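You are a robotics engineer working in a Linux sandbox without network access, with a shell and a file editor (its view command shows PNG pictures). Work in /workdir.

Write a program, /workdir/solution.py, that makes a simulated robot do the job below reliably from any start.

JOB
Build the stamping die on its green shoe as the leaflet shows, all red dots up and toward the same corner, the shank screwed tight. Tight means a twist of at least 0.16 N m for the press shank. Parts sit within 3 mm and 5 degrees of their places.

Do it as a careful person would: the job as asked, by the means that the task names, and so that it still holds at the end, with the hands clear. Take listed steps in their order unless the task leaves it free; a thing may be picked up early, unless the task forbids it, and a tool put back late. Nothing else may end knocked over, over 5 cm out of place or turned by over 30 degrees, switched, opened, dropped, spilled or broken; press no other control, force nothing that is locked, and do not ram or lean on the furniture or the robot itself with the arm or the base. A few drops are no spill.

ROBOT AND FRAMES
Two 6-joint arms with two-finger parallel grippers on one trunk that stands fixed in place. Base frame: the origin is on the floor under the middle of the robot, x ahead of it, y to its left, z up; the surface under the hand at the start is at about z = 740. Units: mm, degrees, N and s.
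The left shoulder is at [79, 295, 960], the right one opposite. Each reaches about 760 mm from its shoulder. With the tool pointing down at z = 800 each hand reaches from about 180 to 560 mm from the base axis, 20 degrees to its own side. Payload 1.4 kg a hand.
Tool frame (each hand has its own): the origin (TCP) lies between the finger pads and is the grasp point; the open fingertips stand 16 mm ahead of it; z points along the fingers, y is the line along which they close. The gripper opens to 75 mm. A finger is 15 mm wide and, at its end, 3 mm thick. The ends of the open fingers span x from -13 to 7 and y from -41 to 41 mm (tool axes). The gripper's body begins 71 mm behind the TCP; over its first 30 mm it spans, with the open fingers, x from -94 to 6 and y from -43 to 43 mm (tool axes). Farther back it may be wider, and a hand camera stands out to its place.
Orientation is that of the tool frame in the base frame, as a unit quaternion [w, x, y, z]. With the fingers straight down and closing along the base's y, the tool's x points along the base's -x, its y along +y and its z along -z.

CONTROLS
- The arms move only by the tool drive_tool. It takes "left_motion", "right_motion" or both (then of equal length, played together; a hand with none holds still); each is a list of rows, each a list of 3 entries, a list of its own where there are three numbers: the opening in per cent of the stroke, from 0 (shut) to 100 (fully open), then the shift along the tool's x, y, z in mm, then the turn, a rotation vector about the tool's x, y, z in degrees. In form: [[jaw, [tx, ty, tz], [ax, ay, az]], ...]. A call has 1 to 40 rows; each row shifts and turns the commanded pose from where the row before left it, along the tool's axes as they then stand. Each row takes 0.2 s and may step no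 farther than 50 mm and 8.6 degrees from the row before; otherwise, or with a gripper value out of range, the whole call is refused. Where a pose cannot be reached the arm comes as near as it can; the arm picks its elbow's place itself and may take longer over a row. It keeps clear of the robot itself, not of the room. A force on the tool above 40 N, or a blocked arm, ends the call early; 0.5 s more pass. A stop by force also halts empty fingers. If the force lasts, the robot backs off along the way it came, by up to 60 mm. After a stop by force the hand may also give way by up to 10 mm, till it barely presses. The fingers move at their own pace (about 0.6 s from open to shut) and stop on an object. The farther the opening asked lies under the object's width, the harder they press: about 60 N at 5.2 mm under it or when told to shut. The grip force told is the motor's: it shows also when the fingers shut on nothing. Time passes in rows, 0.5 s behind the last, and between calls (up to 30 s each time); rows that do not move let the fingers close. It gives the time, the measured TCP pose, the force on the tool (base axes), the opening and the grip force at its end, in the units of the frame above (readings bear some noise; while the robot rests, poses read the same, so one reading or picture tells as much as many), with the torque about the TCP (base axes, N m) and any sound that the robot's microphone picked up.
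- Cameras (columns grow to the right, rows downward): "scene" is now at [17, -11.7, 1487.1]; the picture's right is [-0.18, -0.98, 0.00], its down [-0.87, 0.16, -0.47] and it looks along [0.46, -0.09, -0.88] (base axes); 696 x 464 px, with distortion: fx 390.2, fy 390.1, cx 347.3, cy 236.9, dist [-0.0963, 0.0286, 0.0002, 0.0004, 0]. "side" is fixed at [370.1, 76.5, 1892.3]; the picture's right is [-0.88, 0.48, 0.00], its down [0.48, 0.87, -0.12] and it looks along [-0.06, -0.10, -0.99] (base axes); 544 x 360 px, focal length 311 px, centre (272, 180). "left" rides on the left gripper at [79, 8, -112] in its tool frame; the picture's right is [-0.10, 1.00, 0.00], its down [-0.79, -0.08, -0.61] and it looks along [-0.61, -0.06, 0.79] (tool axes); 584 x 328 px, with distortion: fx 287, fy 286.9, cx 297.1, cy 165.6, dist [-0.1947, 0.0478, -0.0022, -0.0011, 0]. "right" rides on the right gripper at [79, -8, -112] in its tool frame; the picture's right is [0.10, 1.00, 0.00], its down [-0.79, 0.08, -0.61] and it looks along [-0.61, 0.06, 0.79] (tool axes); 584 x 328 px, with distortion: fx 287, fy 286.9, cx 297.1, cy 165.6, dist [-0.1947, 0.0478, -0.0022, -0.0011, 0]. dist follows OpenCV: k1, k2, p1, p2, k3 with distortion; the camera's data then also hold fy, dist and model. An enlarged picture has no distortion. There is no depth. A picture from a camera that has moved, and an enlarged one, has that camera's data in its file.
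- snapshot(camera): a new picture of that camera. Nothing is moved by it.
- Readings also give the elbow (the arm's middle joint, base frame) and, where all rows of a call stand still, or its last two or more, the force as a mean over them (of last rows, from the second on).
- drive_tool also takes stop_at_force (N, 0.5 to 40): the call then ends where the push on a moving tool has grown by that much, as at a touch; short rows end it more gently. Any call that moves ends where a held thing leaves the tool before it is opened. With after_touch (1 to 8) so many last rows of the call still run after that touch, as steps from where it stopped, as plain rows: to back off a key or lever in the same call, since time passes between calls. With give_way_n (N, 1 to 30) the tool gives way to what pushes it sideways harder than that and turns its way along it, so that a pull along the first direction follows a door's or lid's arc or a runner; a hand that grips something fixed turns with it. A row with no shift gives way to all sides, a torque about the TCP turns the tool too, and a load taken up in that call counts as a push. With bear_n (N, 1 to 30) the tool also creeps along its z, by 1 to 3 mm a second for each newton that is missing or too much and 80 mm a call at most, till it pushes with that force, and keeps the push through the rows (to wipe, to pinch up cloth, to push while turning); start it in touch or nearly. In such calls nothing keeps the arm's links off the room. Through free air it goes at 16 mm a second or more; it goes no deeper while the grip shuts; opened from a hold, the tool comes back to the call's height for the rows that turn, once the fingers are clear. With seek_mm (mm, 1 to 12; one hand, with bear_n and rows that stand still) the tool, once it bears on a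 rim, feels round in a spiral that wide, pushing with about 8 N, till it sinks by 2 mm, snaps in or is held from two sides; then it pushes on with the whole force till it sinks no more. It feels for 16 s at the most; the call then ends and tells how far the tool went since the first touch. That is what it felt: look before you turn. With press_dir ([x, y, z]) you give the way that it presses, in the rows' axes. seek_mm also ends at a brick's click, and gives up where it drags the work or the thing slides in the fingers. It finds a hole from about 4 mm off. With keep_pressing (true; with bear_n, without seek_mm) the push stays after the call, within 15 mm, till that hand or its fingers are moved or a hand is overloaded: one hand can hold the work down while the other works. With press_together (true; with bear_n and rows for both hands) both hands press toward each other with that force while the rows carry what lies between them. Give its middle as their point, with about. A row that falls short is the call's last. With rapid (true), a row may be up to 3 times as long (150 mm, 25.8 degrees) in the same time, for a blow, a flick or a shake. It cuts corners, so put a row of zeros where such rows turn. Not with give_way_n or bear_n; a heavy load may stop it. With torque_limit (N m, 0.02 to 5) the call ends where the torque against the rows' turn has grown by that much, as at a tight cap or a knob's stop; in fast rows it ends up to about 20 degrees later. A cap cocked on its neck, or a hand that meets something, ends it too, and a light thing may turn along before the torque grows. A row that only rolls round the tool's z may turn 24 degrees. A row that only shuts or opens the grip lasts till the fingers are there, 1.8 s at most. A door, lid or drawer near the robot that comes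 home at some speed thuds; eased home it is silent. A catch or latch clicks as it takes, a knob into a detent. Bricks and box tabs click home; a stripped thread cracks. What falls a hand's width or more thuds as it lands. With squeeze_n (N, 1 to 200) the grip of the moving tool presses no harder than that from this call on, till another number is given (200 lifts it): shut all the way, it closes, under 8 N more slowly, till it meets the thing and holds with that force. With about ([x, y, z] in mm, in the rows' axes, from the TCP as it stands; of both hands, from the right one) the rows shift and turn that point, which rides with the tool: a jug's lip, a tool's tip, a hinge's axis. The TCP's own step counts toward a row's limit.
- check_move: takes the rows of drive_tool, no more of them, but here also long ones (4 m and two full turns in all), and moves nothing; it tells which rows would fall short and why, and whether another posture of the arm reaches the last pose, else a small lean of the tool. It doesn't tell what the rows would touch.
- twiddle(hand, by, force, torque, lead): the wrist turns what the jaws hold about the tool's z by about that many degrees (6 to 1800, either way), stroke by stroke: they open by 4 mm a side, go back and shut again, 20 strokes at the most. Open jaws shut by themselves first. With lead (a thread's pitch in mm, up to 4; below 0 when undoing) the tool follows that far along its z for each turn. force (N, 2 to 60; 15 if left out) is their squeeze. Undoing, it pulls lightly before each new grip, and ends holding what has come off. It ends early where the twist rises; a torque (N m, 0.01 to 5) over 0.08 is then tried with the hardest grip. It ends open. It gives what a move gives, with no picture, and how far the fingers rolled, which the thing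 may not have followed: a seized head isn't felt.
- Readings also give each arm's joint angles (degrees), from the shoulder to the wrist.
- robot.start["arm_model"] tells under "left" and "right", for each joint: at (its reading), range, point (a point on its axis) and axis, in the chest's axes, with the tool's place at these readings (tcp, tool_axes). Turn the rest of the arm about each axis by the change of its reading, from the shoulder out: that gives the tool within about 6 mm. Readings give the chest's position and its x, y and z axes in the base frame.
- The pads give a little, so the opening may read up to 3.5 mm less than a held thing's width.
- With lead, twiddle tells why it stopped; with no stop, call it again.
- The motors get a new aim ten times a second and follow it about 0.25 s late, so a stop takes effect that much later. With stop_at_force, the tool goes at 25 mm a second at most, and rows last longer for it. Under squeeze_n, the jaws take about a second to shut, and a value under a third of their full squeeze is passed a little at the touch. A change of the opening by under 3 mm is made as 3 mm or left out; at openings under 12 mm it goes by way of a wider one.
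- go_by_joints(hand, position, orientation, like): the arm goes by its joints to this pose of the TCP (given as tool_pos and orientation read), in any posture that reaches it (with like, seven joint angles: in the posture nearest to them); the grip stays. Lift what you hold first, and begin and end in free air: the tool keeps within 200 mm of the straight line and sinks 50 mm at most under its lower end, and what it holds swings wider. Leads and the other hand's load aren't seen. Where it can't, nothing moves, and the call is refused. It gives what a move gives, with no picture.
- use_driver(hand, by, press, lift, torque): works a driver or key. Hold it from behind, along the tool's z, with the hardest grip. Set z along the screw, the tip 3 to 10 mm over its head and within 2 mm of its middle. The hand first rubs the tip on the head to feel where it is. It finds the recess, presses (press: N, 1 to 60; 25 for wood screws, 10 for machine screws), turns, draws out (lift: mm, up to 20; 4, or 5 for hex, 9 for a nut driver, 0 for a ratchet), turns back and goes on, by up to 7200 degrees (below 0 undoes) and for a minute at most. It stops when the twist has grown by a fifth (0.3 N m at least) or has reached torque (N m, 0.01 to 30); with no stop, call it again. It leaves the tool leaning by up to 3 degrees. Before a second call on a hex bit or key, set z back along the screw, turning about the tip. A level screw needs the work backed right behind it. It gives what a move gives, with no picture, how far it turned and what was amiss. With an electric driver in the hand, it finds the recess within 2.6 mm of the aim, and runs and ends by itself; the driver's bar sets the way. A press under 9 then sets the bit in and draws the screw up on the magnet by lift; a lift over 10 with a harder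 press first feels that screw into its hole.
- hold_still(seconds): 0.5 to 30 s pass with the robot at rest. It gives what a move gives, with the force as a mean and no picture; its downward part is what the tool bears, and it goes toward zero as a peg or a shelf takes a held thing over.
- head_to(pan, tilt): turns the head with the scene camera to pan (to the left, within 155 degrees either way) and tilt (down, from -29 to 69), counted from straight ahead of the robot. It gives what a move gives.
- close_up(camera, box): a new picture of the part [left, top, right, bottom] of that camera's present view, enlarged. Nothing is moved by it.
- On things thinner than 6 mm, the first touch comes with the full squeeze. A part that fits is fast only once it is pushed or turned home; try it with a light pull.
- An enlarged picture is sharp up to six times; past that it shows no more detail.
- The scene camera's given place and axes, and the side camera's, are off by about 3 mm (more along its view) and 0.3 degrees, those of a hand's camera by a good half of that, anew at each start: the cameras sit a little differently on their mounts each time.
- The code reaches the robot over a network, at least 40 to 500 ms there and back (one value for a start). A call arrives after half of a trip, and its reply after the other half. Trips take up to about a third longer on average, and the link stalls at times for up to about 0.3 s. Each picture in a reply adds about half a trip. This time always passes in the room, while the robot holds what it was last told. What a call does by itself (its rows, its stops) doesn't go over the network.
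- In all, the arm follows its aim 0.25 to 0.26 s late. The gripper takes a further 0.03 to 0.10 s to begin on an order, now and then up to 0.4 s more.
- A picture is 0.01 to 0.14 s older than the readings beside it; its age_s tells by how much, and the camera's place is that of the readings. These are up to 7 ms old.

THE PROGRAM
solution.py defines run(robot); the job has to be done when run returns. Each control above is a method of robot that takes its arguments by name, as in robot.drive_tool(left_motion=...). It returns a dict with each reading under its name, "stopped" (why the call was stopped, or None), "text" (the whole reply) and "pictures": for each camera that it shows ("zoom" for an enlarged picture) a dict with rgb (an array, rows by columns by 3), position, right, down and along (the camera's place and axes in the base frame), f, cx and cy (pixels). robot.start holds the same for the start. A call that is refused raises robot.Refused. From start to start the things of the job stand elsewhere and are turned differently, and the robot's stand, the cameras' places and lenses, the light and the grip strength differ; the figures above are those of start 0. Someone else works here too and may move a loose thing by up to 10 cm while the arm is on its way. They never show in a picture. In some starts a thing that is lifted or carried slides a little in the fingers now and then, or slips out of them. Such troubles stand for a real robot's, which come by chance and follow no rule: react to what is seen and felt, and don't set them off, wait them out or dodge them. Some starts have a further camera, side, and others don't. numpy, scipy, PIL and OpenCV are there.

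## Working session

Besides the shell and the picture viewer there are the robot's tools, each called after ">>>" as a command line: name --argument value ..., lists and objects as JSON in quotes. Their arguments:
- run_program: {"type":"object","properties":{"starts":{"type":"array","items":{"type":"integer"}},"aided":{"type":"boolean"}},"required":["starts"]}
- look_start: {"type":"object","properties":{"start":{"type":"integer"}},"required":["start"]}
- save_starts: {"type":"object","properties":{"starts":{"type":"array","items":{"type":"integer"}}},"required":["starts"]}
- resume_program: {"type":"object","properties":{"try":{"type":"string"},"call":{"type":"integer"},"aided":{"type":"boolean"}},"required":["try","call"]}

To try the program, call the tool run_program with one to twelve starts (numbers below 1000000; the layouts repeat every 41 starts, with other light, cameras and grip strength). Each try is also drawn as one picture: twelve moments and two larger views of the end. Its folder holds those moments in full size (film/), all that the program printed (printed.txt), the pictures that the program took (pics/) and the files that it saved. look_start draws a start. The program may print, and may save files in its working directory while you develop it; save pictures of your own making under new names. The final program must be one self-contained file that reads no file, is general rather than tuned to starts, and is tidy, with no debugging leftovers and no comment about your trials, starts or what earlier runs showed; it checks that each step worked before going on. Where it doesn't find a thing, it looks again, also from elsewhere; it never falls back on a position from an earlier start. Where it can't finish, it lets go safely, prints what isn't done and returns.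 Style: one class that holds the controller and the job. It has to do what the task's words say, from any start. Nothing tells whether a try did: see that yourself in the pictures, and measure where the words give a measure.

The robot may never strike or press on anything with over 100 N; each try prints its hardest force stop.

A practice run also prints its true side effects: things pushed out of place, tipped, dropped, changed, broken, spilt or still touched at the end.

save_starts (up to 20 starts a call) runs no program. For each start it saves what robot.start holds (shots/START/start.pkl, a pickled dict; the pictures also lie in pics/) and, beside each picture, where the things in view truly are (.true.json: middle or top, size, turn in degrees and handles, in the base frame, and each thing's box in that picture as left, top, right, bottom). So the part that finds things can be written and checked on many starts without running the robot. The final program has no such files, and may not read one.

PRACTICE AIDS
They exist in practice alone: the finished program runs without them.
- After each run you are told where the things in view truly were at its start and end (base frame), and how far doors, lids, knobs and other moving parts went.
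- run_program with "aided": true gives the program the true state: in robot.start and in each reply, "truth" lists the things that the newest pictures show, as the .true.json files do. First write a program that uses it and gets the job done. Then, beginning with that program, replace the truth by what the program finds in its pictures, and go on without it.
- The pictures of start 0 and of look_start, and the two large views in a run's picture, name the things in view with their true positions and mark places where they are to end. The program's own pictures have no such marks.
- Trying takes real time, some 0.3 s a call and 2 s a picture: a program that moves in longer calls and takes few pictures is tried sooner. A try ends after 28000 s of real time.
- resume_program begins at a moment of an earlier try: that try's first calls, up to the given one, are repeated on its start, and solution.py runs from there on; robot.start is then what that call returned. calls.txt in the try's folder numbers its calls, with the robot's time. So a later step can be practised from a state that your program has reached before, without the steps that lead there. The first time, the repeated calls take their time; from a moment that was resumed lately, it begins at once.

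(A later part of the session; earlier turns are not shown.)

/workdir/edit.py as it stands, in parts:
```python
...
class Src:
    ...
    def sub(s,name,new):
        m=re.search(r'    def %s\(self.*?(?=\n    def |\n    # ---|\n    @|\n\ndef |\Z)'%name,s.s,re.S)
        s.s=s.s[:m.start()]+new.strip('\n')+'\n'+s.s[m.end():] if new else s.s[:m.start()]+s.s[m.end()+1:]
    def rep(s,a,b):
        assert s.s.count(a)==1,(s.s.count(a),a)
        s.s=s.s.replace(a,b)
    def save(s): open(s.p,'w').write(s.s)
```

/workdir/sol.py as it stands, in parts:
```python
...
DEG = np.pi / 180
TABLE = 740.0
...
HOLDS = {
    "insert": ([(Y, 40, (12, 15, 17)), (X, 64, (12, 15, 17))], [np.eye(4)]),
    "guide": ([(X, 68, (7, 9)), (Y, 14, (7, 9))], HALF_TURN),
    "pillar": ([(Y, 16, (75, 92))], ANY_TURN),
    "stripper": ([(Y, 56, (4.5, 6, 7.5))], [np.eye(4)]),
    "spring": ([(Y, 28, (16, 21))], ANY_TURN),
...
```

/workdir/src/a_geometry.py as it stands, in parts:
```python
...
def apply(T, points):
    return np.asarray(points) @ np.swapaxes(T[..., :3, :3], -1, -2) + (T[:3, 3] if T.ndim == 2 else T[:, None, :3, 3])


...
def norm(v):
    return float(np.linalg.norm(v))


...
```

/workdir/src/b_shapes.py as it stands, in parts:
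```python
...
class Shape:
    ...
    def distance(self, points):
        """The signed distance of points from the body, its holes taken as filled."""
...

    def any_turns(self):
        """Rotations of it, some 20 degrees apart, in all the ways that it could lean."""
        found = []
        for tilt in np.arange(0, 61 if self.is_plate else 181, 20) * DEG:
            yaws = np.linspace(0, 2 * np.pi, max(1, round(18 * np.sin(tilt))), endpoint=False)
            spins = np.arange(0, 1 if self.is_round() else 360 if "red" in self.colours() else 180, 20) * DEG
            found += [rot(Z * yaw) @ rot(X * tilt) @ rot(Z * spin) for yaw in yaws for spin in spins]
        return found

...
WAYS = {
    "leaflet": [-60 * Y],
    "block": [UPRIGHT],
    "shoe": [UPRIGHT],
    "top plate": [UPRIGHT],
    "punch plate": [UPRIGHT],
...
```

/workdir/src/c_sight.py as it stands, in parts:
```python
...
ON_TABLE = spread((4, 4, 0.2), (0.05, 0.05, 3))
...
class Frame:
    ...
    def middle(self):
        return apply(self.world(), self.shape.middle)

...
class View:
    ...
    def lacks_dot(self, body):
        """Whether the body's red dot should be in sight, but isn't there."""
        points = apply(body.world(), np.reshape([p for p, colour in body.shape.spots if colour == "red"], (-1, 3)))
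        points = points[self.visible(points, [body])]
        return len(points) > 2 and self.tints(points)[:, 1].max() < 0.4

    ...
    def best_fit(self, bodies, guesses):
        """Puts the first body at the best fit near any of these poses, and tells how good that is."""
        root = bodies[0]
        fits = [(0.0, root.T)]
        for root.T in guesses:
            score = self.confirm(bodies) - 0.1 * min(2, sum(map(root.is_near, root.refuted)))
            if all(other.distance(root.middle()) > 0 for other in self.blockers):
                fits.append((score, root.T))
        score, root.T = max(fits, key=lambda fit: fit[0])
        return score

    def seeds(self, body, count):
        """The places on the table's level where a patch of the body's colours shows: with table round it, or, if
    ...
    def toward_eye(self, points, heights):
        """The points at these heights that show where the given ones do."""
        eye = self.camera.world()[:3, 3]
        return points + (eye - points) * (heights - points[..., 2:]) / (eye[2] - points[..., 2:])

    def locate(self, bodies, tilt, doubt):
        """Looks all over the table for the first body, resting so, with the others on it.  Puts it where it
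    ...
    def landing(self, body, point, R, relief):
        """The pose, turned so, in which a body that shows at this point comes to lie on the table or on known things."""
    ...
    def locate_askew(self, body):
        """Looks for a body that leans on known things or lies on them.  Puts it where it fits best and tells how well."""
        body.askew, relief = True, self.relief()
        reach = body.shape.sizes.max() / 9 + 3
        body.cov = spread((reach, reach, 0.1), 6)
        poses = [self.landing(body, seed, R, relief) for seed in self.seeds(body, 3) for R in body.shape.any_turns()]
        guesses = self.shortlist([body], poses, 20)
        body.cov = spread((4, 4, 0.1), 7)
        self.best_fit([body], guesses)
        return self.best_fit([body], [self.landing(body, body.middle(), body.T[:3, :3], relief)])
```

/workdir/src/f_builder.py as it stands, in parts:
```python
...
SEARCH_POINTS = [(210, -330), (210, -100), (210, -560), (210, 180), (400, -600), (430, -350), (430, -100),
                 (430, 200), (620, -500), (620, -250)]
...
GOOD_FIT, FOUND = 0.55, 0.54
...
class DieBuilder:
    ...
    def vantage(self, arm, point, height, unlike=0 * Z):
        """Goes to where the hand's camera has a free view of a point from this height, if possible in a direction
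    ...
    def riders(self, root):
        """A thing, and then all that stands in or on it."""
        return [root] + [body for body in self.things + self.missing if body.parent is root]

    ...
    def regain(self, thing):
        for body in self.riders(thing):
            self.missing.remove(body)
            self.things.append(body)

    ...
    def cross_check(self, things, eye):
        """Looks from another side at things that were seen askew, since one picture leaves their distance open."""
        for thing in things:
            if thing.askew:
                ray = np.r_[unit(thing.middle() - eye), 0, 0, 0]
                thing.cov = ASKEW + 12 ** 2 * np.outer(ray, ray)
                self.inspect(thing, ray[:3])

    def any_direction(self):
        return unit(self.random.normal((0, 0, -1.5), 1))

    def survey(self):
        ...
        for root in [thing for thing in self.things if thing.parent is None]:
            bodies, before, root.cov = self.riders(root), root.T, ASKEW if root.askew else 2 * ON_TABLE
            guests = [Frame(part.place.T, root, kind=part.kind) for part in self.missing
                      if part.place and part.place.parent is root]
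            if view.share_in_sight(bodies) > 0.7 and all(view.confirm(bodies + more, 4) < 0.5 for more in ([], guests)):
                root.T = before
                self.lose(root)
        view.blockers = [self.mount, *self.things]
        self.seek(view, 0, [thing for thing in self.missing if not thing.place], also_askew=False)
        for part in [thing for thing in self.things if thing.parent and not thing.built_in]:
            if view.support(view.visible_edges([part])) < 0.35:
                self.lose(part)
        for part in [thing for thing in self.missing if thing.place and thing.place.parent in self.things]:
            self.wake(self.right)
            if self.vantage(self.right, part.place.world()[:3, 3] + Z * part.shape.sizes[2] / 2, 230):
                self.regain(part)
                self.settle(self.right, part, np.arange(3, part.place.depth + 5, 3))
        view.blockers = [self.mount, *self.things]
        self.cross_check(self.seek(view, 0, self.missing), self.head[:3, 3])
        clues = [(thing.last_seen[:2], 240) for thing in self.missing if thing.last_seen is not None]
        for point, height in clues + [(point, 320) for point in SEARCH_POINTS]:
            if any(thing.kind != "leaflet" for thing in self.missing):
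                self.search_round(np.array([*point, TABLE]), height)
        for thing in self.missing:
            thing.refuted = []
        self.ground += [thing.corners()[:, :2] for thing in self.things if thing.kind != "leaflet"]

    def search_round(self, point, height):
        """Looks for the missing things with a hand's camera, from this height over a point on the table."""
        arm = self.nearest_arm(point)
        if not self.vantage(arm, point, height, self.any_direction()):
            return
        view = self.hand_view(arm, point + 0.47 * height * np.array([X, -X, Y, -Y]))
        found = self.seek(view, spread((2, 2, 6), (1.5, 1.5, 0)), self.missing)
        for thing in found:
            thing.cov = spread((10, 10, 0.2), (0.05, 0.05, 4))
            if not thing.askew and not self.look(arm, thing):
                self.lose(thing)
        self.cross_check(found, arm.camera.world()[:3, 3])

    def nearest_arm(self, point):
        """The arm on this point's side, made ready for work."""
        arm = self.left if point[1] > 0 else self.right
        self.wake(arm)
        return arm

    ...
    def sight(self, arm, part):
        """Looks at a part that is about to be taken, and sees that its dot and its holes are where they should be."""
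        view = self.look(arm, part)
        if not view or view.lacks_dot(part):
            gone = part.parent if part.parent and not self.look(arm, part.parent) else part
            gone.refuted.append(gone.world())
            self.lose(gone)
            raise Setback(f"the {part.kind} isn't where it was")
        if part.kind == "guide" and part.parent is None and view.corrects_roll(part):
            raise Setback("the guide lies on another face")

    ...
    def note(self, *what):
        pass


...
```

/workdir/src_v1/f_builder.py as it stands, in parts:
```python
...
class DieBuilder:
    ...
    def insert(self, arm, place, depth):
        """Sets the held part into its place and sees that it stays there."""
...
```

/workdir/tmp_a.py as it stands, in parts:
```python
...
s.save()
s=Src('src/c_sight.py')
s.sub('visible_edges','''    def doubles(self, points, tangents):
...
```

```bash
cd /workdir && sed -n 791,1130p src/f_builder.py
```

```text
    def dips_in(self, arm, place, pressing):
        """Lowers the held part a little way into its place, and tells whether all of its foot has gone in."""
        self.slide(arm, self.over(arm, place, place.depth - 5), 20, pressing)
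        self.misfit(arm, place)
        return place.foot_height(arm.held) < place.depth - 1.7

    def enter(self, arm, place):
        """Lines the held part up over its place and feels it in."""
        ahead = unit((place.world()[:3, 3] - arm.camera.world()[:3, 3]) * [1, 1, 0])
        try:
            for place.nudge in np.dot(NUDGES, [ahead, np.cross(Z, ahead)]):
                self.line_up(arm, place)
                if self.dips_in(arm, place, False):
                    return
                self.wiggle(arm, place.world()[:3, 3], 2.2, 0)
                if self.dips_in(arm, place, True):
                    return
                self.back_out(arm, place)
        finally:
            place.nudge = np.zeros(3)
        raise Setback(f"the {place.kind} doesn't go in")

    def push_home(self, arm, place):
        """Takes the held part down to its seat, lets it go and sees that it stays there."""
        part, last, stalls = arm.held, np.inf, 0
        while True:
            self.slide(arm, self.over(arm, place, -3), 40, pressing=True, stop_at_force=9)
            height = self.misfit(arm, place)[2]
            if height < 2.5:
                break
            stalls += height > last - 1.5
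            if stalls > 3:
                raise Setback(f"the {part.kind} doesn't go down")
            if place.foot_height(part) > place.depth - 2:
                self.back_out(arm, place)
                self.enter(arm, place)
            elif height > last - 1.5:
                self.slide(arm, self.over(arm, place, height - 2), 20, pressing=True)
                self.wiggle(arm, place.world()[:3, 3] + Z * (place.depth - 5), 0.5, 2)
            last = min(last, height)
        self.let_go(arm)
        if not self.settle(arm, part):
            raise Setback(f"the {part.kind} isn't down in its place")

    def settle(self, arm, part, heights=()):
        """Looks for a part in the place where it was let go, or at these heights over it; for a guide also beside
        its dowels.  Tells whether it is down in its place."""
        place, root = part.place, part.place.root()
        part.put(root, inv(root.T) @ place.world(), spread((0.6, 0.6, 1.1), (1.5, 1.5, 1)))
        guesses = [raised(part.T, height) for height in heights]
        if part.kind == "guide":
            guesses += [part.T @ pose(side * y * Y) @ turn(X, roll * DEG, part.shape.middle)
                        for side in (-1, 1) for y in (8, 11, 14, 17) for roll in (0, 90)]
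        if not self.look(arm, part, place, guesses):
            self.lose(part)
            return False
        self.note("error", place.error(part))
        play = 0.5 + part.T[2, 3] / 100
        part.cov = spread((play, play, 0.3), (0.3, 0.3, play))
        place.taken = place.is_under(part) and place.error(part)[2] < 3
        part.built_in = place.taken and root is self.shoe
        if not place.taken:
            part.seat = part.T
        return place.taken

    def bring(self, place):
        """Takes a loose part to its place, or to a spot on the table from which it can be taken there.
        Tells whether the place is filled."""
        if place.taken:
            return True
        goal, arm = place.world(), self.right
        loose = [part for part in self.find(place.kind) if not part.built_in]
        if not loose or place.parent not in self.things:
            raise Setback(f"the {place.parent.kind if loose else place.kind} can't be found")
        astray = [part for part in loose if part.place is place]
        plan = min((self.plan(arm, part, part.world(), goal, place) for part in astray or loose),
                   key=lambda plan: plan.cost)
        half_in = bool(astray) and place.is_under(plan.part)
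        relay = self.plan_relay(plan.part, place) if plan.cost > 3 and not half_in else None
        least = min(plan.cost, relay.cost + 1.5 if relay else np.inf)
        drag = self.plan_drag(plan.part) if least > 7 and plan.part.parent is None else None
        self.note("plan", place.kind, plan.cost, relay and (relay.cost, relay.arm.name, relay.goal[:3, 3]), drag and (drag.cost, drag.arm.name, drag.way))
        if drag and drag.cost + 4 < least and not 20 < least < 40:
            self.drag(drag)
            return False
        if least < plan.cost:
            self.pick(relay)
            self.lift(relay.arm)
            self.set_down(relay.arm, relay.goal)
            return False
        if not np.isfinite(plan.cost):
            self.inspect(plan.part, self.any_direction())
            raise Setback(f"the {place.kind} can't be reached")
        if half_in:
            plan.goal = nearest_like(place.kind, goal, plan.start)
        place.T = inv(place.parent.world()) @ plan.goal
        self.pick(plan)
        if not half_in:
            self.lift(arm)
            self.approach(arm, place)
            self.enter(arm, place)
        self.push_home(arm, place)
        return True

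    # -------------------------------------------------------------- screwing

    def plan_stroke(self, place, started):
        """The grip for a long and easy clockwise stroke on the shank in its place, and where the stroke begins."""
        arm, shank = self.right, self.shank
        holds, widths, costs, unseen = grips("shank")
        alike = raised(place.world(), 3) @ np.array(ANY_TURN)
        poses = (alike[None] @ holds[:, None]).reshape(-1, 4, 4)
        strain = self.strain(arm, poses, np.full(len(poses), widths[0]), 20, 6, shank).reshape(len(holds), -1)
        picking, starts = self.grip_costs(arm, shank, shank.world(), 50, 5)
        options = []
        for count in range(2, 13):
            worst = np.max([np.roll(strain, k, 1) for k in range(count + 1)], 0)
            total = worst + (costs + (0 if started else picking + 10 * unseen))[:, None] + 14 / count
            k, first = np.unravel_index(np.argmin(total), total.shape)
            start = nearest_like("shank", shank.world(), alike[first]) if started else starts[k]
            options.append(SimpleNamespace(cost=total[k, first], arm=arm, part=shank, grip=holds[k], width=widths[k],
                                           start=start, goal=raised(alike[first], -3), sweep=count * 15 * DEG))
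        return min(options, key=lambda option: option.cost)

    def swing(self, arm, place, angle, sink=0, speed=100, pressing=False, **options):
        """Turns the tool about the upright axis of a place.  Tells whether nothing stopped it."""
        T, axis = arm.placed(arm.aim if pressing else arm.q), place.world()[:3, 3]
        poses = [raised(turn(Z, s * angle, axis) @ T, -s * sink) for s in np.linspace(0, 1, 40)]
        return self.follow(arm, arm.solve(np.array(poses))[0], speed, **options)

    def swing_back(self, arm, place):
        """Takes the tool back to where the strokes begin."""
        self.swing(arm, place, (np.pi / 2 - place.error(self.shank)[5]) % (2 * np.pi) - np.pi / 2)

    def catch_thread(self, arm, place, sweep):
        """Presses the held shank into the mouth of its hole and turns it, till a light pull shows that it holds."""
        for attempt in range(4):
            self.line_up(arm, place)
            self.slide(arm, self.over(arm, place, place.depth - 4), 20)
            if attempt or self.misfit(arm, place)[2] > place.depth:
                self.wiggle(arm, place.world()[:3, 3], 1.5 + attempt, 0)
            self.swing(arm, place, -sweep, 0.5, pressing=True, torque_limit=TIGHT)
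            self.slide(arm, raised(arm.tool.T, 4), 20, pressing=True)
            if self.misfit(arm, place)[2] < place.depth + 0.8:
                self.slide(arm, raised(arm.placed(arm.aim), -4), 20, pressing=True)
                self.misfit(arm, place)
                return
            self.slide(arm, raised(arm.tool.T, 4))
            self.swing_back(arm, place)
        raise Setback("the shank's thread doesn't catch")

    def regrip(self, plan, place):
        """Opens the fingers round the shank, goes back to where the strokes begin and grips it again."""
        arm, shank, root = plan.arm, self.shank, place.root()
        height, arm.held = place.error(shank)[2], None
        shank.put(root, inv(root.T) @ shank.world(), spread((0.7, 0.7, 0.7), (1, 1, 1)))
        self.set_jaw(arm, opening(plan.width, 6))
        self.swing_back(arm, place)
        shank.put(root, inv(root.T) @ raised(place.world(), height), shank.cov)
        self.sight(arm, shank)
        self.grasp(plan)

    def run_in(self, plan, place):
        """Turns the shank down stroke by stroke till its collar meets the plate, and then tightens it slowly."""
        arm, turned = plan.arm, 0
        for _ in range(int(place.depth / PITCH * 2 * np.pi / plan.sweep) + 8):
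            self.regrip(plan, place)
            ran = self.swing(arm, place, -plan.sweep, 1.5 + plan.sweep / 4, torque_limit=SEATED)
            error = self.misfit(arm, place)
            turned += abs(error[5])
            if not ran:
                self.regrip(plan, place)
                ran = self.swing(arm, place, -min(plan.sweep, 40 * DEG), 1, 12, torque_limit=TIGHT)
                twist = self.reply[arm.name + "_wrist_torque"][2]
                if (not ran or twist > TIGHT + 0.1) and self.misfit(arm, place)[2] < 1.5:
                    return
            if error[2] > place.depth - 1.5 and turned > 4 * np.pi:
                break
        raise Setback("the shank doesn't go down")

    def screw_in(self, place):
        """Stands the shank in its rest, or from there screws it into the top plate.  Tells whether it is tight."""
        arm, shank = self.right, self.shank
        started = shank.place is place and shank in self.things
        if not started and not self.stand.taken:
            self.bring(self.stand)
            return False
        plan = self.plan_stroke(place, started)
        self.note("plan stroke", plan.cost, plan.sweep / DEG, np.degrees(np.arccos(-(plan.goal @ plan.grip)[2, 2])))
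        if not np.isfinite(plan.cost):
            raise Setback("the shank can't be turned")
        place.T = inv(place.parent.world()) @ plan.goal
        self.pick(plan)
        if not started:
            self.lift(arm)
            self.approach(arm, place)
            self.catch_thread(arm, place, plan.sweep)
        self.run_in(plan, place)
        self.let_go(arm)
        return self.settle(arm, shank)

    def gauge_stack(self):
        """Measures how the parts stand over the shoe with the head's camera, which knows the vertical best.
        Where that can't make the die out, the hand's measure stays."""
        self.park(self.right)
        camera = Frame(self.head, cov=spread(4, 0.25))
        shoe = Frame(self.shoe.T, cov=ON_TABLE + spread((4, 4, 0), 0), kind="shoe")
        twins = {part: Frame(part.T, shoe, spread((3, 3, 0.3), (0.3, 0.3, 3)), part.kind)
                 for part in self.riders(self.shoe)[1:]}
        bodies = [shoe, *twins.values()]
        local = apply(inv(camera.T), np.vstack([body.corners(15) for body in bodies]))
        others = [thing for thing in self.things if not thing.rides_on(self.shoe)]
        view = View(self.close_up("scene", local[:, :2] / local[:, 2:], 6), camera, [self.mount, *others])
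        view.search(bodies, shoe)
        upper = [part for part in twins if part.T[2, 3] > 30]
        free = [camera, shoe, *map(twins.get, upper)]
        view.refine(view.visible_edges(bodies), free, [frame.T for frame in free], (8, 5, 4, 3, 3))
        self.note("gauge fit", view.support(view.visible_edges(bodies)))
        if view.support(view.visible_edges(bodies)) > GOOD_FIT:
            for part in upper:
                part.put(self.shoe, twins[part].T, spread(0.4, 0.3))

    def straighten(self, place):
        """Sets the top plate square over the shoe, since the tightening leans the pillars.  Tells whether it was."""
        def is_square(error, limit):
            return norm(error[:2]) < limit and abs(error[5]) < limit * DEG

        arm, plate = self.right, self.shank.place.parent
        if plate not in self.things:
            raise Setback("the top plate can't be found")
        self.vantage(arm, plate.middle(), 200)
        self.sight(arm, plate)
        place.T = nearest_like(plate.kind, place.T, plate.T)
        self.note("error", place.error(plate))
        self.gauge_stack()
        self.note("error", place.error(plate))
        if is_square(place.error(plate), min(1.0 + 0.3 * len(self.leans), 2.7)):
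            return True
        self.leans.append(place.error(plate))
        spring_back = np.clip(0.8 * sum(self.leans[1:], np.zeros(6)), -2, 2)
        plan = self.plan(arm, plate, plate.world(), place.world(), place)
        if not np.isfinite(plan.cost):
            raise Setback("the top plate can't be reached")
        place.T = inv(self.shoe.T) @ nearest_like(plate.kind, place.world(), plan.start)
        self.pick(plan)
        self.slide(arm, self.over(arm, place, place.error(plate)[2] - 0.5), 20)
        for _ in range(4):
            error = self.misfit(arm, place) + spring_back
            if is_square(error, 0.5):
                break
            back = pose(-0.8 * error[:3] * [1, 1, 0]) @ turn(Z, -0.8 * error[5], plate.middle())
            self.slide(arm, back @ arm.placed(arm.aim), 20, pressing=True)
        self.let_go(arm)
        self.settle(arm, plate)
        return False

    def return_rest(self, place):
        """Puts the shank's rest back if a falling part has knocked it away.  Tells whether it is where it belongs."""
        way = (self.rest_home - self.rest.middle()) * [1, 1, 0]
        if norm(way) < 25:
            return True
        plan = self.plan(self.right, self.rest, self.rest.T, pose(way) @ self.rest.T)
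        if self.rest not in self.things or not np.isfinite(plan.cost):
            raise Setback("the rest can't be put back")
        self.pick(plan)
        self.lift(plan.arm)
        self.set_down(plan.arm, pose(way) @ plan.start)
        return False

    # ------------------------------------------------------------- the whole

    def free_hands(self):
        for arm in self.arms:
            if arm.held:
                self.put_back(arm)
            elif arm.jaw == 0:
                self.set_jaw(arm, opening(arm.width, 4))

    def recover(self):
        """Frees the hands and looks at everything anew.  Where someone else has moved the rest, there it belongs."""
        self.free_hands()
        before = self.rest.middle()
        self.survey()
        if not self.dropped:
            self.rest_home += self.rest.middle() - before
        self.unsure = self.dropped = False

    def persist(self, work, place):
        """Works at a place till that is done, with a fresh look round after each setback.  Tells whether it is."""
        for _ in range(30):
            try:
                if self.unsure:
                    self.recover()
                if work(place):
                    return True
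            except (Setback, self.robot.Refused) as trouble:
                print(f"Setback: {trouble}.")
                self.note("SETBACK", trouble)
                self.failures += [] if self.attempt is None else [self.attempt]
                self.attempt, self.unsure = None, True
        return False

    def withdraw(self):
        """Lets go of what is still held and takes both hands clear of the work."""
        for _ in range(3):
            try:
                self.free_hands()
                for arm in self.arms:
                    self.park(arm)
                return
            except (Setback, self.robot.Refused) as trouble:
                print(f"Setback: {trouble}.")

    def build(self):
        for arm in self.arms:
            self.find_fingers(arm)
        self.take(self.robot.head_to(pan=-8, tilt=55))
        steps = [(f"set in the {place.kind}", self.bring, place) for place in self.places[:-1]]
        steps += [("screw the shank tight", self.screw_in, self.places[-1]),
                  ("square up the stack", self.straighten, self.square),
                  ("put the shank's rest back", self.return_rest, self.stand)]
        while steps and self.persist(*steps[0][1:]):
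            steps.pop(0)
        self.withdraw()
        print("Not done: " + ", ".join(step[0] for step in steps) + "." if steps else "The die is built.")

    def note(self, *what):
        pass


def camera_pose(picture):
    axes = np.transpose([picture["right"], picture["down"], picture["along"]])
    return pose(picture["position"], Rotation.from_matrix(axes).as_matrix())


def run(robot):
    DieBuilder(robot).build()
```

```bash
cd /workdir && ls runs | tail -20 && ls runs/047_start62 | head -80 && grep -v '   \. ' runs/047_start62/log.txt | head -150
```

```text
043_start27
043_start28
043_start29
043_start30
043_start63
043_start65
043_start66
044_start28
045_start104
045_start106
045_start107
045_start61
045_start62
045_start64
045_start68
045_start69
045_start70
045_start71
046_start69
047_start62
calls.txt
film
film.png
log.txt
look117.jpg
look117.pkl
look118.jpg
look118.pkl
look119.jpg
look119.pkl
look120.jpg
look120.pkl
look121.jpg
look121.pkl
look122.jpg
look122.pkl
look123.jpg
look123.pkl
look124.jpg
look124.pkl
look125.jpg
look125.pkl
look126.jpg
look126.pkl
look127.jpg
look127.pkl
look128.jpg
look128.pkl
look129.jpg
look129.pkl
look130.jpg
look130.pkl
look131.jpg
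look131.pkl
look132.jpg
look132.pkl
look133.jpg
look133.pkl
look134.jpg
look134.pkl
look135.jpg
look135.pkl
look136.jpg
look136.pkl
look137.jpg
look137.pkl
look138.jpg
look138.pkl
look139.jpg
look139.pkl
look140.jpg
look140.pkl
look141.jpg
look141.pkl
look142.jpg
look142.pkl
look143.jpg
look143.pkl
look144.jpg
look144.pkl
look145.jpg
look145.pkl
look146.jpg
look146.pkl
look147.jpg
look147.pkl
look148.jpg
look148.pkl
look149.jpg
look149.pkl
look150.jpg
look150.pkl
look151.jpg
look151.pkl
look152.jpg
look152.pkl
look153.jpg
look153.pkl
look154.jpg
look154.pkl
 441.2 MARK recover 315
 446.9 seek spring 0.59 [ 537.04 -194.57  756.  ]
 446.9 MARK spring 326
 446.9 plan spring 0.35 None None
 457.3   look 117 spring [0.38 0.38 0.59] f 595 rel [0.06 -0.13 0.06 | -0.02 -0.02 0.00] FAILED
 457.3 SETBACK the spring isn't where it was
 457.3 MARK recover 328
 463.1 seek spring 0.48 [ 537.19 -194.7   756.  ]
 463.1 seek spring 0.48 [ 537.19 -194.7   756.  ]
 463.1 seek askew spring 0.65 [ 537.86 -194.78  759.02] [-0.28  0.14  0.95]
 475.3   look 118 spring [0.46 0.46 0.1 ] f 596 rel [0.02 0.07 0.01 | 0.02 0.00 0.00] FAILED
 475.3 SETBACK the spring isn't where it was
 475.3 MARK recover 340
 482.1 seek spring 0.49 [ 537.11 -194.76  756.  ]
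 482.1 seek spring 0.49 [ 537.11 -194.76  756.  ]
 482.1 seek askew spring 0.63 [ 515.33 -186.77  785.87] [-0.32  0.01 -0.95]
 494.2   look 119 spring [0.41 0.41 0.  ] f 476 rel [0.03 -0.01 -0.03 | 0.01 0.00 -0.00] FAILED
 494.2 SETBACK the spring isn't where it was
 494.2 MARK recover 352
 501.1 seek spring 0.48 [ 536.74 -194.55  756.  ]
 501.1 seek spring 0.48 [ 536.74 -194.55  756.  ]
 501.1 seek askew spring 0.58 [ 534.76 -193.97  758.99] [-0.3  -0.01 -0.96]
 512.3   look 120 spring [0.51 0.51 0.33] f 733 rel [-1.63 6.17 -0.12 | 3.15 -1.59 -0.12] 
 512.3 MARK spring 364
 512.3 plan spring 2.92 None None
 516.9   look 121 spring [0.74 0.74 0.7 ] f 568 rel [-2.69 -3.54 -7.76 | 0.29 0.95 -0.19] 
 518.2   look 122 spring [0.72 0.72 0.57] f 571 rel [-0.33 0.30 -1.06 | 0.14 0.07 -0.04] 
 520.5   look 123 spring [0.67 0.67 0.07] f 636 rel [0.95 -0.10 1.58 | 0.03 -0.40 -0.02] 
 521.7   look 124 spring [0.66 0.66 0.06] f 659 rel [-0.08 0.14 0.45 | 0.11 -0.05 -0.07] 
 525.1   hold 125 spring 0.86 [-0.08 0.19 -0.06 | -0.05 -0.14 0.05]
 530.6   hold 126 spring 0.76 [-0.01 -0.01 0.06 | 0.06 -0.12 -0.06]
 531.7   hold 127 spring 0.80 [0.20 -0.10 0.55 | 0.00 1.76 -0.00]
 531.7   look 127 shoe [0.88 0.88 0.  ] f 229 rel [1.55 2.21 2.43 | 0.77 -0.18 0.49] 
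 533.6   hold 128 spring 0.81 [-0.23 0.18 -0.59 | -0.10 -1.99 0.10]
 533.6   look 128 shoe [0.87 0.87 0.  ] f 445 rel [-0.90 0.31 0.18 | 0.27 -0.14 -0.28] 
 533.6 error [-0.13 0.59 75.35 | 1.87 -0.51 -0.03]
 534.8   hold 129 spring 0.81 [-0.07 -0.02 -0.10 | -0.06 -0.73 0.06]
 534.8   look 129 shoe [0.88 0.88 0.  ] f 439 rel [1.20 0.15 -0.06 | 0.05 -0.12 -0.39] 
 534.8 error [1.68 0.18 75.73 | 1.50 -0.11 -0.39]
 536.1   hold 130 spring 0.74 [0.06 -0.05 0.00 | 0.11 -0.05 -0.11]
 536.1   look 130 shoe [0.9 0.9 0. ] f 439 rel [0.14 -0.08 -0.13 | 0.00 0.04 -0.32] 
 536.1 error [-0.84 -0.19 74.62 | 0.07 0.07 -0.16]
 538.1   hold 131 spring 0.76 [-0.10 0.04 -0.00 | -0.02 0.10 0.02]
 538.1   look 131 shoe [0.89 0.89 0.  ] f 439 rel [-0.03 0.15 0.26 | 0.07 0.03 0.04] 
 538.1 error [-0.18 0.40 68.24 | 0.01 -0.09 -0.18]
 542.4   hold 132 spring 0.71 [0.32 0.00 -0.01 | 0.04 1.06 -0.04]
 542.4   look 132 shoe [0.83 0.83 1.  ] f 646 rel [-0.73 0.61 -0.03 | 0.14 0.09 0.34] 
 542.4 error [1.07 2.05 -0.53 | -0.72 -0.11 0.34]
 545.7   look 133 spring [0.74 0.6  0.35] f 464 rel [0.15 -0.88 -0.38 | 0.02 0.12 -0.17] 
 545.7 error [0.88 0.69 -0.11 | -0.02 -0.03 0.00]
 545.7 MARK spring 392
 545.7 plan spring inf (np.float64(inf), 'right', array([ 382.19, -176.85,  754.2 ])) (np.float64(2.468385189949091), 'right', array([ 34.64, -20.  ,   0.  ]))
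 571.3   look 134 spring [0.45 0.45 0.7 ] f 573 rel [0.28 0.37 0.02 | -0.08 0.05 0.09] FAILED
 571.3 SETBACK the spring isn't where it was
 571.3 MARK recover 394
 576.5 seek spring 0.48 [ 537.09 -194.61  756.  ]
 576.5 seek spring 0.48 [ 537.09 -194.61  756.  ]
 576.5 seek askew spring 0.66 [ 444.26 -150.01  827.97] [ 0.13 -0.03 -0.99]
 589.1   look 135 spring [0.7  0.7  0.77] f 518 rel [-26.86 -9.71 -22.34 | -1.51 7.25 -0.02] 
 589.1 MARK spring 406
 589.1 plan spring inf None None
 592.4   look 136 spring [0.68 0.68 0.76] f 803 rel [-0.62 1.53 -3.82 | 0.38 0.26 0.02] 
 592.4 SETBACK the spring can't be reached
 592.4 MARK recover 408
 599.2 MARK spring 418
 599.2 plan spring inf None None
 609.2   look 137 spring [0.72 0.72 0.96] f 709 rel [4.65 -1.55 0.00 | -1.25 -2.97 0.00] 
 609.2 SETBACK the spring can't be reached
 609.2 MARK recover 420
 613.9 MARK spring 430
 613.9 plan spring inf None None
 623.0   look 138 spring [0.72 0.72 0.9 ] f 696 rel [0.63 3.40 -3.66 | 3.01 -1.41 -0.01] 
 623.0 SETBACK the spring can't be reached
 623.0 MARK recover 432
 627.5 MARK spring 442
 627.5 plan spring inf None None
 637.0   look 139 spring [0.83 0.83 0.97] f 709 rel [-3.19 8.61 0.34 | 5.75 2.68 0.04] 
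 637.0 SETBACK the spring can't be reached
 637.0 MARK recover 444
 641.5 MARK spring 454
 641.5 plan spring inf None None
 651.2   look 140 spring [0.79 0.79 0.97] f 745 rel [0.36 0.93 -0.60 | 0.89 -0.45 -0.01] 
 651.2 SETBACK the spring can't be reached
 651.2 MARK recover 456
 655.8 MARK spring 466
 655.8 plan spring inf None None
 665.3   look 141 spring [0.8  0.8  0.95] f 754 rel [-2.05 -5.18 0.95 | -3.33 1.43 -0.01] 
 665.3 SETBACK the spring can't be reached
 665.3 MARK recover 468
 669.9 MARK spring 478
 669.9 plan spring inf None None
 680.8   look 142 spring [0.91 0.91 0.93] f 672 rel [-2.01 -1.30 2.88 | -0.73 2.58 0.01] 
 680.8 SETBACK the spring can't be reached
 680.8 MARK recover 480
 686.8 MARK spring 490
 686.8 plan spring inf None None
 696.6   look 143 spring [0.73 0.73 0.98] f 724 rel [1.95 0.89 -1.56 | -0.27 -2.39 0.00] 
 696.6 SETBACK the spring can't be reached
 696.6 MARK recover 492
 701.3 MARK spring 502
 701.3 plan spring inf None None
 710.9   look 144 spring [0.8  0.8  0.96] f 725 rel [1.61 1.87 -0.20 | 0.63 -0.58 0.02] 
 710.9 SETBACK the spring can't be reached
 710.9 MARK recover 504
 715.5 MARK spring 514
 715.5 plan spring inf None None
 726.1   look 145 spring [0.87 0.87 0.95] f 730 rel [-3.03 -7.86 0.79 | -3.23 2.55 -0.06] 
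 726.1 SETBACK the spring can't be reached
 726.1 MARK recover 516
 731.9 MARK spring 526
 731.9 plan spring inf None None
 743.5   look 146 spring [0.75 0.75 0.89] f 765 rel [1.12 -1.31 -2.88 | -2.20 -1.22 0.03] 
 743.5 SETBACK the spring can't be reached
 743.5 MARK recover 528
 749.6 MARK spring 538
 749.6 plan spring inf None None
 759.4   look 147 spring [0.89 0.89 0.98] f 703 rel [-0.97 0.87 1.27 | 0.16 0.08 0.00] 
 759.4 SETBACK the spring can't be reached
 759.4 MARK recover 540
 764.0 MARK spring 550
 764.0 plan spring inf None None
 773.4   look 148 spring [0.8  0.8  0.98] f 703 rel [0.12 1.19 -0.87 | 0.87 -0.04 0.00] 
 773.4 SETBACK the spring can't be reached
 773.4 MARK recover 552
 778.0 MARK spring 562
 778.0 plan spring inf None None
 788.5   look 149 spring [0.77 0.77 0.97] f 802 rel [2.21 -4.03 -5.06 | -2.22 -0.92 0.00] 
 788.5 SETBACK the spring can't be reached
 788.5 MARK recover 564
 794.3 MARK spring 574
 794.3 plan spring inf None None
 804.3   look 150 spring [0.7  0.7  0.71] f 658 rel [4.85 0.58 -0.86 | 0.06 -3.93 0.01] 
 804.3 SETBACK the spring can't be reached
 804.3 MARK recover 576
 809.9 MARK spring 586
 809.9 plan spring inf None None
 819.1   look 151 spring [0.69 0.69 0.89] f 692 rel [0.50 -0.06 -0.74 | 2.00 -0.58 -0.04] 
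 819.1 SETBACK the spring can't be reached
 819.1 MARK recover 588
 823.8 MARK spring 598
 823.8 plan spring inf None None
 833.8   look 152 spring [0.73 0.73 0.82] f 806 rel [-4.93 -4.76 0.00 | -3.51 2.81 0.06] 
 833.8 SETBACK the spring can't be reached
 833.8 MARK recover 600
 839.2 MARK spring 610
 839.2 plan spring inf None None
 848.8   look 153 spring [0.81 0.81 0.95] f 686 rel [-4.41 2.75 -0.57 | 3.05 2.51 -0.03] 
 848.8 SETBACK the spring can't be reached
 848.8 MARK recover 612
 853.4 MARK spring 622
```

```bash
cd /workdir && cat off2.py t_a.py t_106.py lg.py edit.py mont.py
```

```text
from devb import *
import glob,re
def load_look(run,n):
    things,arms,arm,points,png,d=pickle.load(open(f'runs/{run}/look{n:03d}.pkl','rb'))
    for t in things: t.shape=SHAPES[t.kind]
    mount=Frame(np.eye(4),kind='mount')
    v=View(dict(rgb=cv2.imdecode(png,1),**d),arm.camera,[arm.fingers,mount,*things])
    return v,things,arm
def load_over(run,state,over):
    b=Dev.__new__(Dev); restore(b,f'{run}/state{state}.pkl'); b.note=lambda *a:print(*a)
    rgb=np.ascontiguousarray(cv2.imread(f'runs/{run}/over{over}.png')[...,::-1])
    return b,View(dict(rgb=rgb,f=1000,cx=1000,cy=620),Frame(b.head),[b.mount,*b.things])
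from off2 import *
def upgrade(b):
    for t in b.things+b.missing+[b.mount]:
        for k,v in dict(askew=False,last_seen=None,refuted=[]).items(): t.__dict__.setdefault(k,v)
ims=[]
for run,st,ov in [('045_start62',314,325),('045_start69',276,287)]:
    b,v=load_over(run,st,ov); upgrade(b)
    for root in b.missing:
        for tilt in WAYS[root.kind]: print(run,root.kind,tilt,round(v.locate([root],tilt,0),2),root.middle())
        t=time.time(); print('askew',v.locate_askew(root),root.middle(),root.T[:3,2],time.time()-t, b.shoe.middle(), b.find('block')[0].middle())
        im=draw(v,[root],4); c=(v.project(root.middle()[None])[0][0]*4).astype(int); cv2.imwrite(f'/tmp/p{ov}.png',im[c[1]-200:c[1]+200,c[0]-300:c[0]+300,::-1])
from devb import *
import sys
b=DieBuilder.__new__(DieBuilder); restore(b,sys.argv[1])
part=b.find(sys.argv[2])[0]
print(part.world().round(2))
for t in b.things: print(t.kind,t.middle().round(0),t.parent and t.parent.kind)
for arm in b.arms:
    c=b.grip_costs(arm,part,part.world(),50,5)[0]; c2=b.grip_costs(arm,part,part.world(),50,5,False)[0]
    print(arm.name,arm.looks,arm.errors[:6]/DEG,arm.errors[12:15],c.min(),c2.min(),np.isfinite(c2).sum())
    poses,widths,awk=rough_grips(part)
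    p=awk+b.strain(arm,poses,widths,50,0,None,room=1.5); print(' rough',np.isfinite(p).sum(),p.min())
T=part.world()
ways = np.repeat([rot(Z * k * 30 * DEG) @ X for k in range(12)], 3, 0) * np.tile([40, 75, 110], 12)[:, None]
sweeps = np.array([pose(s * way) @ T for way in ways for s in np.linspace(0.2, 1, 5)])
room=b.standing_room(part, sweeps).reshape(len(ways), -1).min(1)
costs=grips(part.kind)[2]
for w,r in zip(ways,room): print(w.round(0),round(r,1),[ (costs + b.grip_costs(arm, part, pose(w) @ T, 50, 5)[0]).min().round(1) for arm in b.arms])
import sys,re
L=open(sys.argv[1]+'/log.txt').read().split('\n')
if len(sys.argv)>2:
    a,b=float(sys.argv[2]),float(sys.argv[3])
    for l in L:
        try: t=float(l.split()[0])
        except: print(l); continue
        if a<=t<=b: print(re.sub(r' +',' ',re.sub(r'(-?\d+\.\d\d)(?=[^[]*\]|.*gap)',lambda m:f'{float(m.group(1)):.1f}',l) if ' . ' in l or 'error' in l else l)[:int(sys.argv[4]) if len(sys.argv)>4 else 170])
else:
    out=''
    for l in L:
        if ' error ' in l:
            v=[float(x) for x in re.findall(r'-?[\d.]+',l)[1:]]
            out+=f" ({(v[0]**2+v[1]**2)**.5:.1f},{(v[3]**2+v[4]**2+v[5]**2)**.5:.0f}d,z{v[2]:.0f})"
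        elif '   . ' in l:
            if ' r 32 ' in l: out+=' W'
        elif 'FAILED' in l: out+=' '+re.search(r'look.*?\]',l).group(0)+'FAIL'
        elif ' hold ' in l:
            v=[float(x) for x in re.findall(r'-?[\d.]+',l)[2:]]
            if v[0]<0.62 or max(map(abs,v[1:4]))>2.5 or max(map(abs,v[4:]))>3: out+=' '+re.sub(' +',' ',l[8:])
        elif ' look ' in l or ' seek ' in l: pass
        elif ' plan ' in l: out+=' '+' '.join(re.sub(r'np.float64|array|(?<=\.\d)\d+','',l).split()[2:]).replace(' None','')
        elif ' MARK ' in l: out+='\n'+l.split()[0]+' #'+l.split()[-1]+(' recover' if 'recover' in l else '')
        else: out+='\n'+l[:200]
    print(out)
import re
class Src:
    def __init__(s,p): s.p=p; s.s=open(p).read()
    def sub(s,name,new):
        m=re.search(r'    def %s\(self.*?(?=\n    def |\n    # ---|\n    @|\n\ndef |\Z)'%name,s.s,re.S)
        s.s=s.s[:m.start()]+new.strip('\n')+'\n'+s.s[m.end():] if new else s.s[:m.start()]+s.s[m.end()+1:]
    def rep(s,a,b):
        assert s.s.count(a)==1,(s.s.count(a),a)
        s.s=s.s.replace(a,b)
    def save(s): open(s.p,'w').write(s.s)
import sys,cv2,numpy as np
# mont.py out cols width files...
out,cols,w=sys.argv[1],int(sys.argv[2]),int(sys.argv[3])
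ims=[]
for f in sys.argv[4:]:
    im=cv2.imread(f); im=cv2.resize(im,(w,int(w*im.shape[0]/im.shape[1])),interpolation=cv2.INTER_AREA)
    cv2.putText(im,f.split('/')[-1][:-4],(4,16),0,0.55,(0,0,255),1,cv2.LINE_AA); ims.append(im)
h=max(i.shape[0] for i in ims); ims=[np.pad(i,((0,h-i.shape[0]),(0,0),(0,0))) for i in ims]
while len(ims)%cols: ims.append(0*ims[0])
cv2.imwrite(out,np.vstack([np.hstack(ims[k:k+cols]) for k in range(0,len(ims),cols)]))
```

```bash
cd /workdir && R=runs/047_start62 && python3 mont.py /tmp/m.png 3 560 $R/look117.jpg $R/look118.jpg $R/look119.jpg $R/look120.jpg $R/look121.jpg $R/look134.jpg && ls $R/*.pkl | grep state | head -8; ls $R/over* | head -8
```

```text
runs/047_start62/state315.pkl
runs/047_start62/state326.pkl
runs/047_start62/state328.pkl
runs/047_start62/state340.pkl
runs/047_start62/state352.pkl
runs/047_start62/state364.pkl
runs/047_start62/state392.pkl
runs/047_start62/state394.pkl
runs/047_start62/over326.png
runs/047_start62/over338.png
runs/047_start62/over350.png
runs/047_start62/over362.png
runs/047_start62/over404.png
runs/047_start62/over418.png
runs/047_start62/over430.png
runs/047_start62/over442.png
```

View /tmp/m.png

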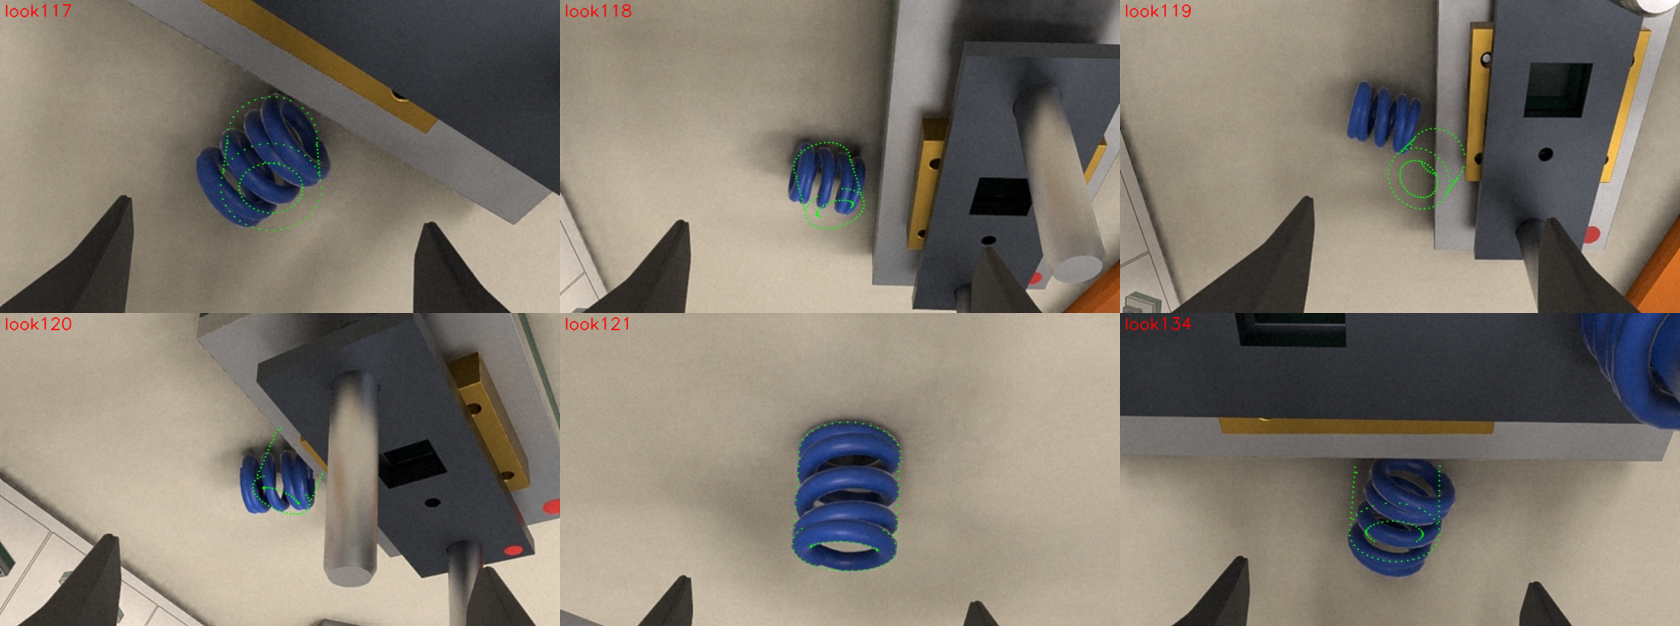

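```bash
cd /workdir && cat > /tmp/e1.py <<'EOF'
import sys; sys.path.insert(0,'/workdir')
from edit import Src
s=Src('src/b_shapes.py')
s.rep('''    def any_turns(self):
        """Rotations of it, some 20 degrees apart, in all the ways that it could lean."""
        found = []
        for tilt in np.arange(0, 61 if self.is_plate else 181, 20) * DEG:''','''    def any_turns(self, steepest):
        """Rotations of it, some 20 degrees apart, in all the ways that it could lean by up to so many degrees."""
        found = []
        for tilt in np.arange(0, steepest + 11, 20) * DEG:''')
s.save()
s=Src('src/c_sight.py')
s.rep('''            if all(other.distance(root.middle()) > 0 for other in self.blockers):
                fits.append((score, root.T))
        score, root.T = max(fits, key=lambda fit: fit[0])
        return score
''','''            if not self.mistakes(root):
                fits.append((score, root.T))
        score, root.T = max(fits, key=lambda fit: fit[0])
        return score

    def mistakes(self, body):
        """Whether a body's middle lies within a known thing, or just in front of its twin."""
        sight_line = self.toward_eye(body.middle(), np.linspace(TABLE, body.middle()[2], 30)[:, None])
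        return any(other.distance(sight_line if other.kind == body.kind else sight_line[-1:]).min() < 0
                   for other in self.blockers if other is not body)
''')
s.rep('''        poses = [self.landing(body, seed, R, relief) for seed in self.seeds(body, 3) for R in body.shape.any_turns()]''',
'''        rotations = body.shape.any_turns(max(60, *map(norm, WAYS[body.kind])))
        poses = [self.landing(body, seed, R, relief) for seed in self.seeds(body, 3) for R in rotations]''')
s.save()
s=Src('src/f_builder.py')
s.sub('seek','''
    def seek(self, view, doubt, wanted, plain=False):
        """Looks for missing things in one picture and returns those that it finds.  A `plain` search takes only what
        rests on the table, away from where a closer look has failed."""
        found = []
        for root in sorted(wanted, key=lambda thing: list(WAYS).index(thing.kind)):
            if root.parent is not None:
                continue
            bodies, fits = self.riders(root), []
            for tilt in WAYS[root.kind]:
                if not fits or fits[0][0] < 0.72:
                    fits.append((view.locate(bodies, tilt, doubt) - 0.1 * bool(fits), root.T))
            score, root.T = max(fits, key=lambda fit: fit[0])
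            self.note("seek", root.kind, score, root.middle(), root.T[:3, 2])
            if plain and any(norm(apply(T, root.shape.middle) - root.middle()) < 15 for T in root.refuted):
                continue
            if score < FOUND and not plain and root.last_seen is not None and root.kind in HOLDS:
                score = view.locate_askew(root)
                self.note("seek askew", root.kind, score, root.middle(), root.T[:3, 2])
            if score > FOUND:
                root.cov, root.place = ON_TABLE, None
                self.regain(root)
                view.blockers += bodies
                found.append(root)
        return found
''')
s.rep('''if not thing.place], also_askew=False)''','''if not thing.place], plain=True)''')
s.rep('''        self.cross_check(self.seek(view, 0, self.missing), self.head[:3, 3])
        clues = [(thing.last_seen[:2], 240) for thing in self.missing if thing.last_seen is not None]
        for point, height in clues + [(point, 320) for point in SEARCH_POINTS]:
            if any(thing.kind != "leaflet" for thing in self.missing):
                self.search_round(np.array([*point, TABLE]), height)
''','''        self.seek(view, 0, self.missing, plain=True)
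        for point in [thing.last_seen for thing in self.missing if thing.last_seen is not None]:
            self.search_round(point, 240)
        view.blockers = [self.mount, *self.things]
        self.cross_check(self.seek(view, 0, self.missing), self.head[:3, 3])
        for point in SEARCH_POINTS:
            self.search_round(point, 320)
''')
s.rep('''        arm = self.nearest_arm(point)
        if not self.vantage(arm, point, height, self.any_direction()):
            return
''','''        if all(thing.kind == "leaflet" for thing in self.missing):
            return
        arm, point = self.nearest_arm(point), np.array([*point[:2], TABLE])
        if not self.vantage(arm, point, height, self.any_direction()):
            return
''')
s.rep('''        if not view or view.lacks_dot(part):''','''        if not view or view.lacks_dot(part) or (part.askew and view.mistakes(part)):''')
s.save()
EOF
python3 /tmp/e1.py && python3 build.py && OMP_NUM_THREADS=1 python3 t_a.py && ./res.sh 045_start62 314 "punch plate" && cat solution.py
```

```text
2153 lines
045_start62 spring [0. 0. 0.] 0.58 [ 537.2 -194.7  756. ]
045_start62 spring [90.  0.  0.] 0.42 [ 539.56 -195.41  754.2 ]
askew 0.6903697077799673 [ 534.77 -193.98  759.  ] [0.29 0.01 0.96] 1.2785305976867676 [ 464.55 -213.81  758.11] [ 558.63 -444.09  756.86]
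045_start69 spring [0. 0. 0.] 0.39 [ 565.61 -315.36  756.  ]
045_start69 spring [90.  0.  0.] 0.36 [ 563.31 -311.    754.2 ]
askew 0.686007814055461 [ 559.18 -309.8   762.13] [ 0.58 -0.51  0.63] 1.0423171520233154 [ 454.43 -125.8   755.66] [ 599.95 -432.1   754.88]
import sys
sys.path.insert(0,'/workdir')
from devb import *
def run(robot):
    b=Dev(robot,'045_start62/state314.pkl')
    b.stop_at='punch plate'
    try: b.go_on()
    except Exception: b.note(traceback.format_exc()); print('EXC')
    b.note('real',time.time()-b.t0)
```

>>> resume_program --try "045_start62" --call 314

```text
start 62: the program ran to its end; ended at 1408 s after 511 calls; force stops 0; side effects: none; picture: runs/048_start62/film.png
truly, at the start (base frame, mm): die shoe middle [465.0, -211.0, 756.0], turned -84.0 degrees; die insert middle [580.0, -218.0, 750.0], turned 8.0 degrees; guide pillar middle [591.0, -371.0, 802.0], turned -112.0 degrees; strip guide middle [452.0, -354.0, 747.0], turned -68.0 degrees; die spring middle [563.0, -129.0, 756.0], turned 93.0 degrees; guide pillar middle [573.0, -417.0, 802.0], turned -112.0 degrees; strip guide middle [340.0, 74.0, 747.0], turned -164.0 degrees; die spring middle [628.0, -614.0, 756.0], turned 96.0 degrees; stripper plate middle [370.0, 207.0, 744.0], turned -84.0 degrees; punch plate middle [556.0, 58.0, 746.0], turned -44.0 degrees; round punch middle [554.0, -463.0, 775.0], turned -112.0 degrees; square punch middle [315.0, -481.0, 769.0], turned -34.0 degrees; top plate middle [335.0, -98.0, 749.0], turned 82.0 degrees; press shank middle [418.0, -682.0, 753.0], turned -47.0 degrees; shank rest middle [430.0, -540.0, 745.0], turned -90.0 degrees; tool block middle [563.0, -440.0, 755.0], turned -112.0 degrees
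truly, at the end (base frame, mm): die shoe middle [465.0, -211.0, 756.0], turned -84.0 degrees; die insert middle [464.0, -210.0, 764.0], turned -84.0 degrees; guide pillar middle [470.0, -269.0, 802.0], turned 15.0 degrees; strip guide middle [436.0, -213.0, 771.0], turned -84.0 degrees; die spring middle [471.0, -268.0, 802.0], turned 174.0 degrees; guide pillar middle [459.0, -153.0, 802.0], turned -11.0 degrees; strip guide middle [493.0, -208.0, 771.0], turned -84.0 degrees; die spring middle [460.0, -153.0, 802.0], turned -170.0 degrees; stripper plate middle [465.0, -211.0, 782.0], turned -85.0 degrees; punch plate middle [556.0, 58.0, 746.0], turned -44.0 degrees; round punch middle [553.0, -463.0, 775.0], turned -111.0 degrees; square punch middle [315.0, -481.0, 769.0], turned -34.0 degrees; top plate middle [335.0, -98.0, 749.0], turned 82.0 degrees; press shank middle [418.0, -682.0, 753.0], turned -47.0 degrees; tool block middle [562.0, -440.0, 755.0], turned -111.0 degrees; shank rest middle [430.0, -540.0, 745.0], turned -90.0 degrees
Setback: the spring isn't where it was.
Setback: the spring isn't where it was.
Setback: the spring isn't where it was.
Setback: the spring isn't where it was.
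Setback: the spring can't be found.
Setback: the spring isn't where it was.
Setback: the spring isn't where it was.
Setback: the spring isn't where it was.
Setback: the spring isn't where it was.
Setback: the spring isn't where it was.
Setback: the spring can't be found.
Setback: the spring isn't where it was.
Setback: the spring isn't where it was.
Setback: the spring isn't where it was.
Setback: the spring isn't where it was.
Setback: the spring isn't where it was.
Setback: the spring can't be found.
Setback: the spring isn't where it was.
Setback: the spring isn't where it was.
Setback: the spring isn't where it was.
Setback: the spring isn't where it was.
Setback: the spring can't be found.
Setback: the spring isn't where it was.
Setback: the spring isn't where it was.
Setback: the spring isn't where it was.
EXC
```

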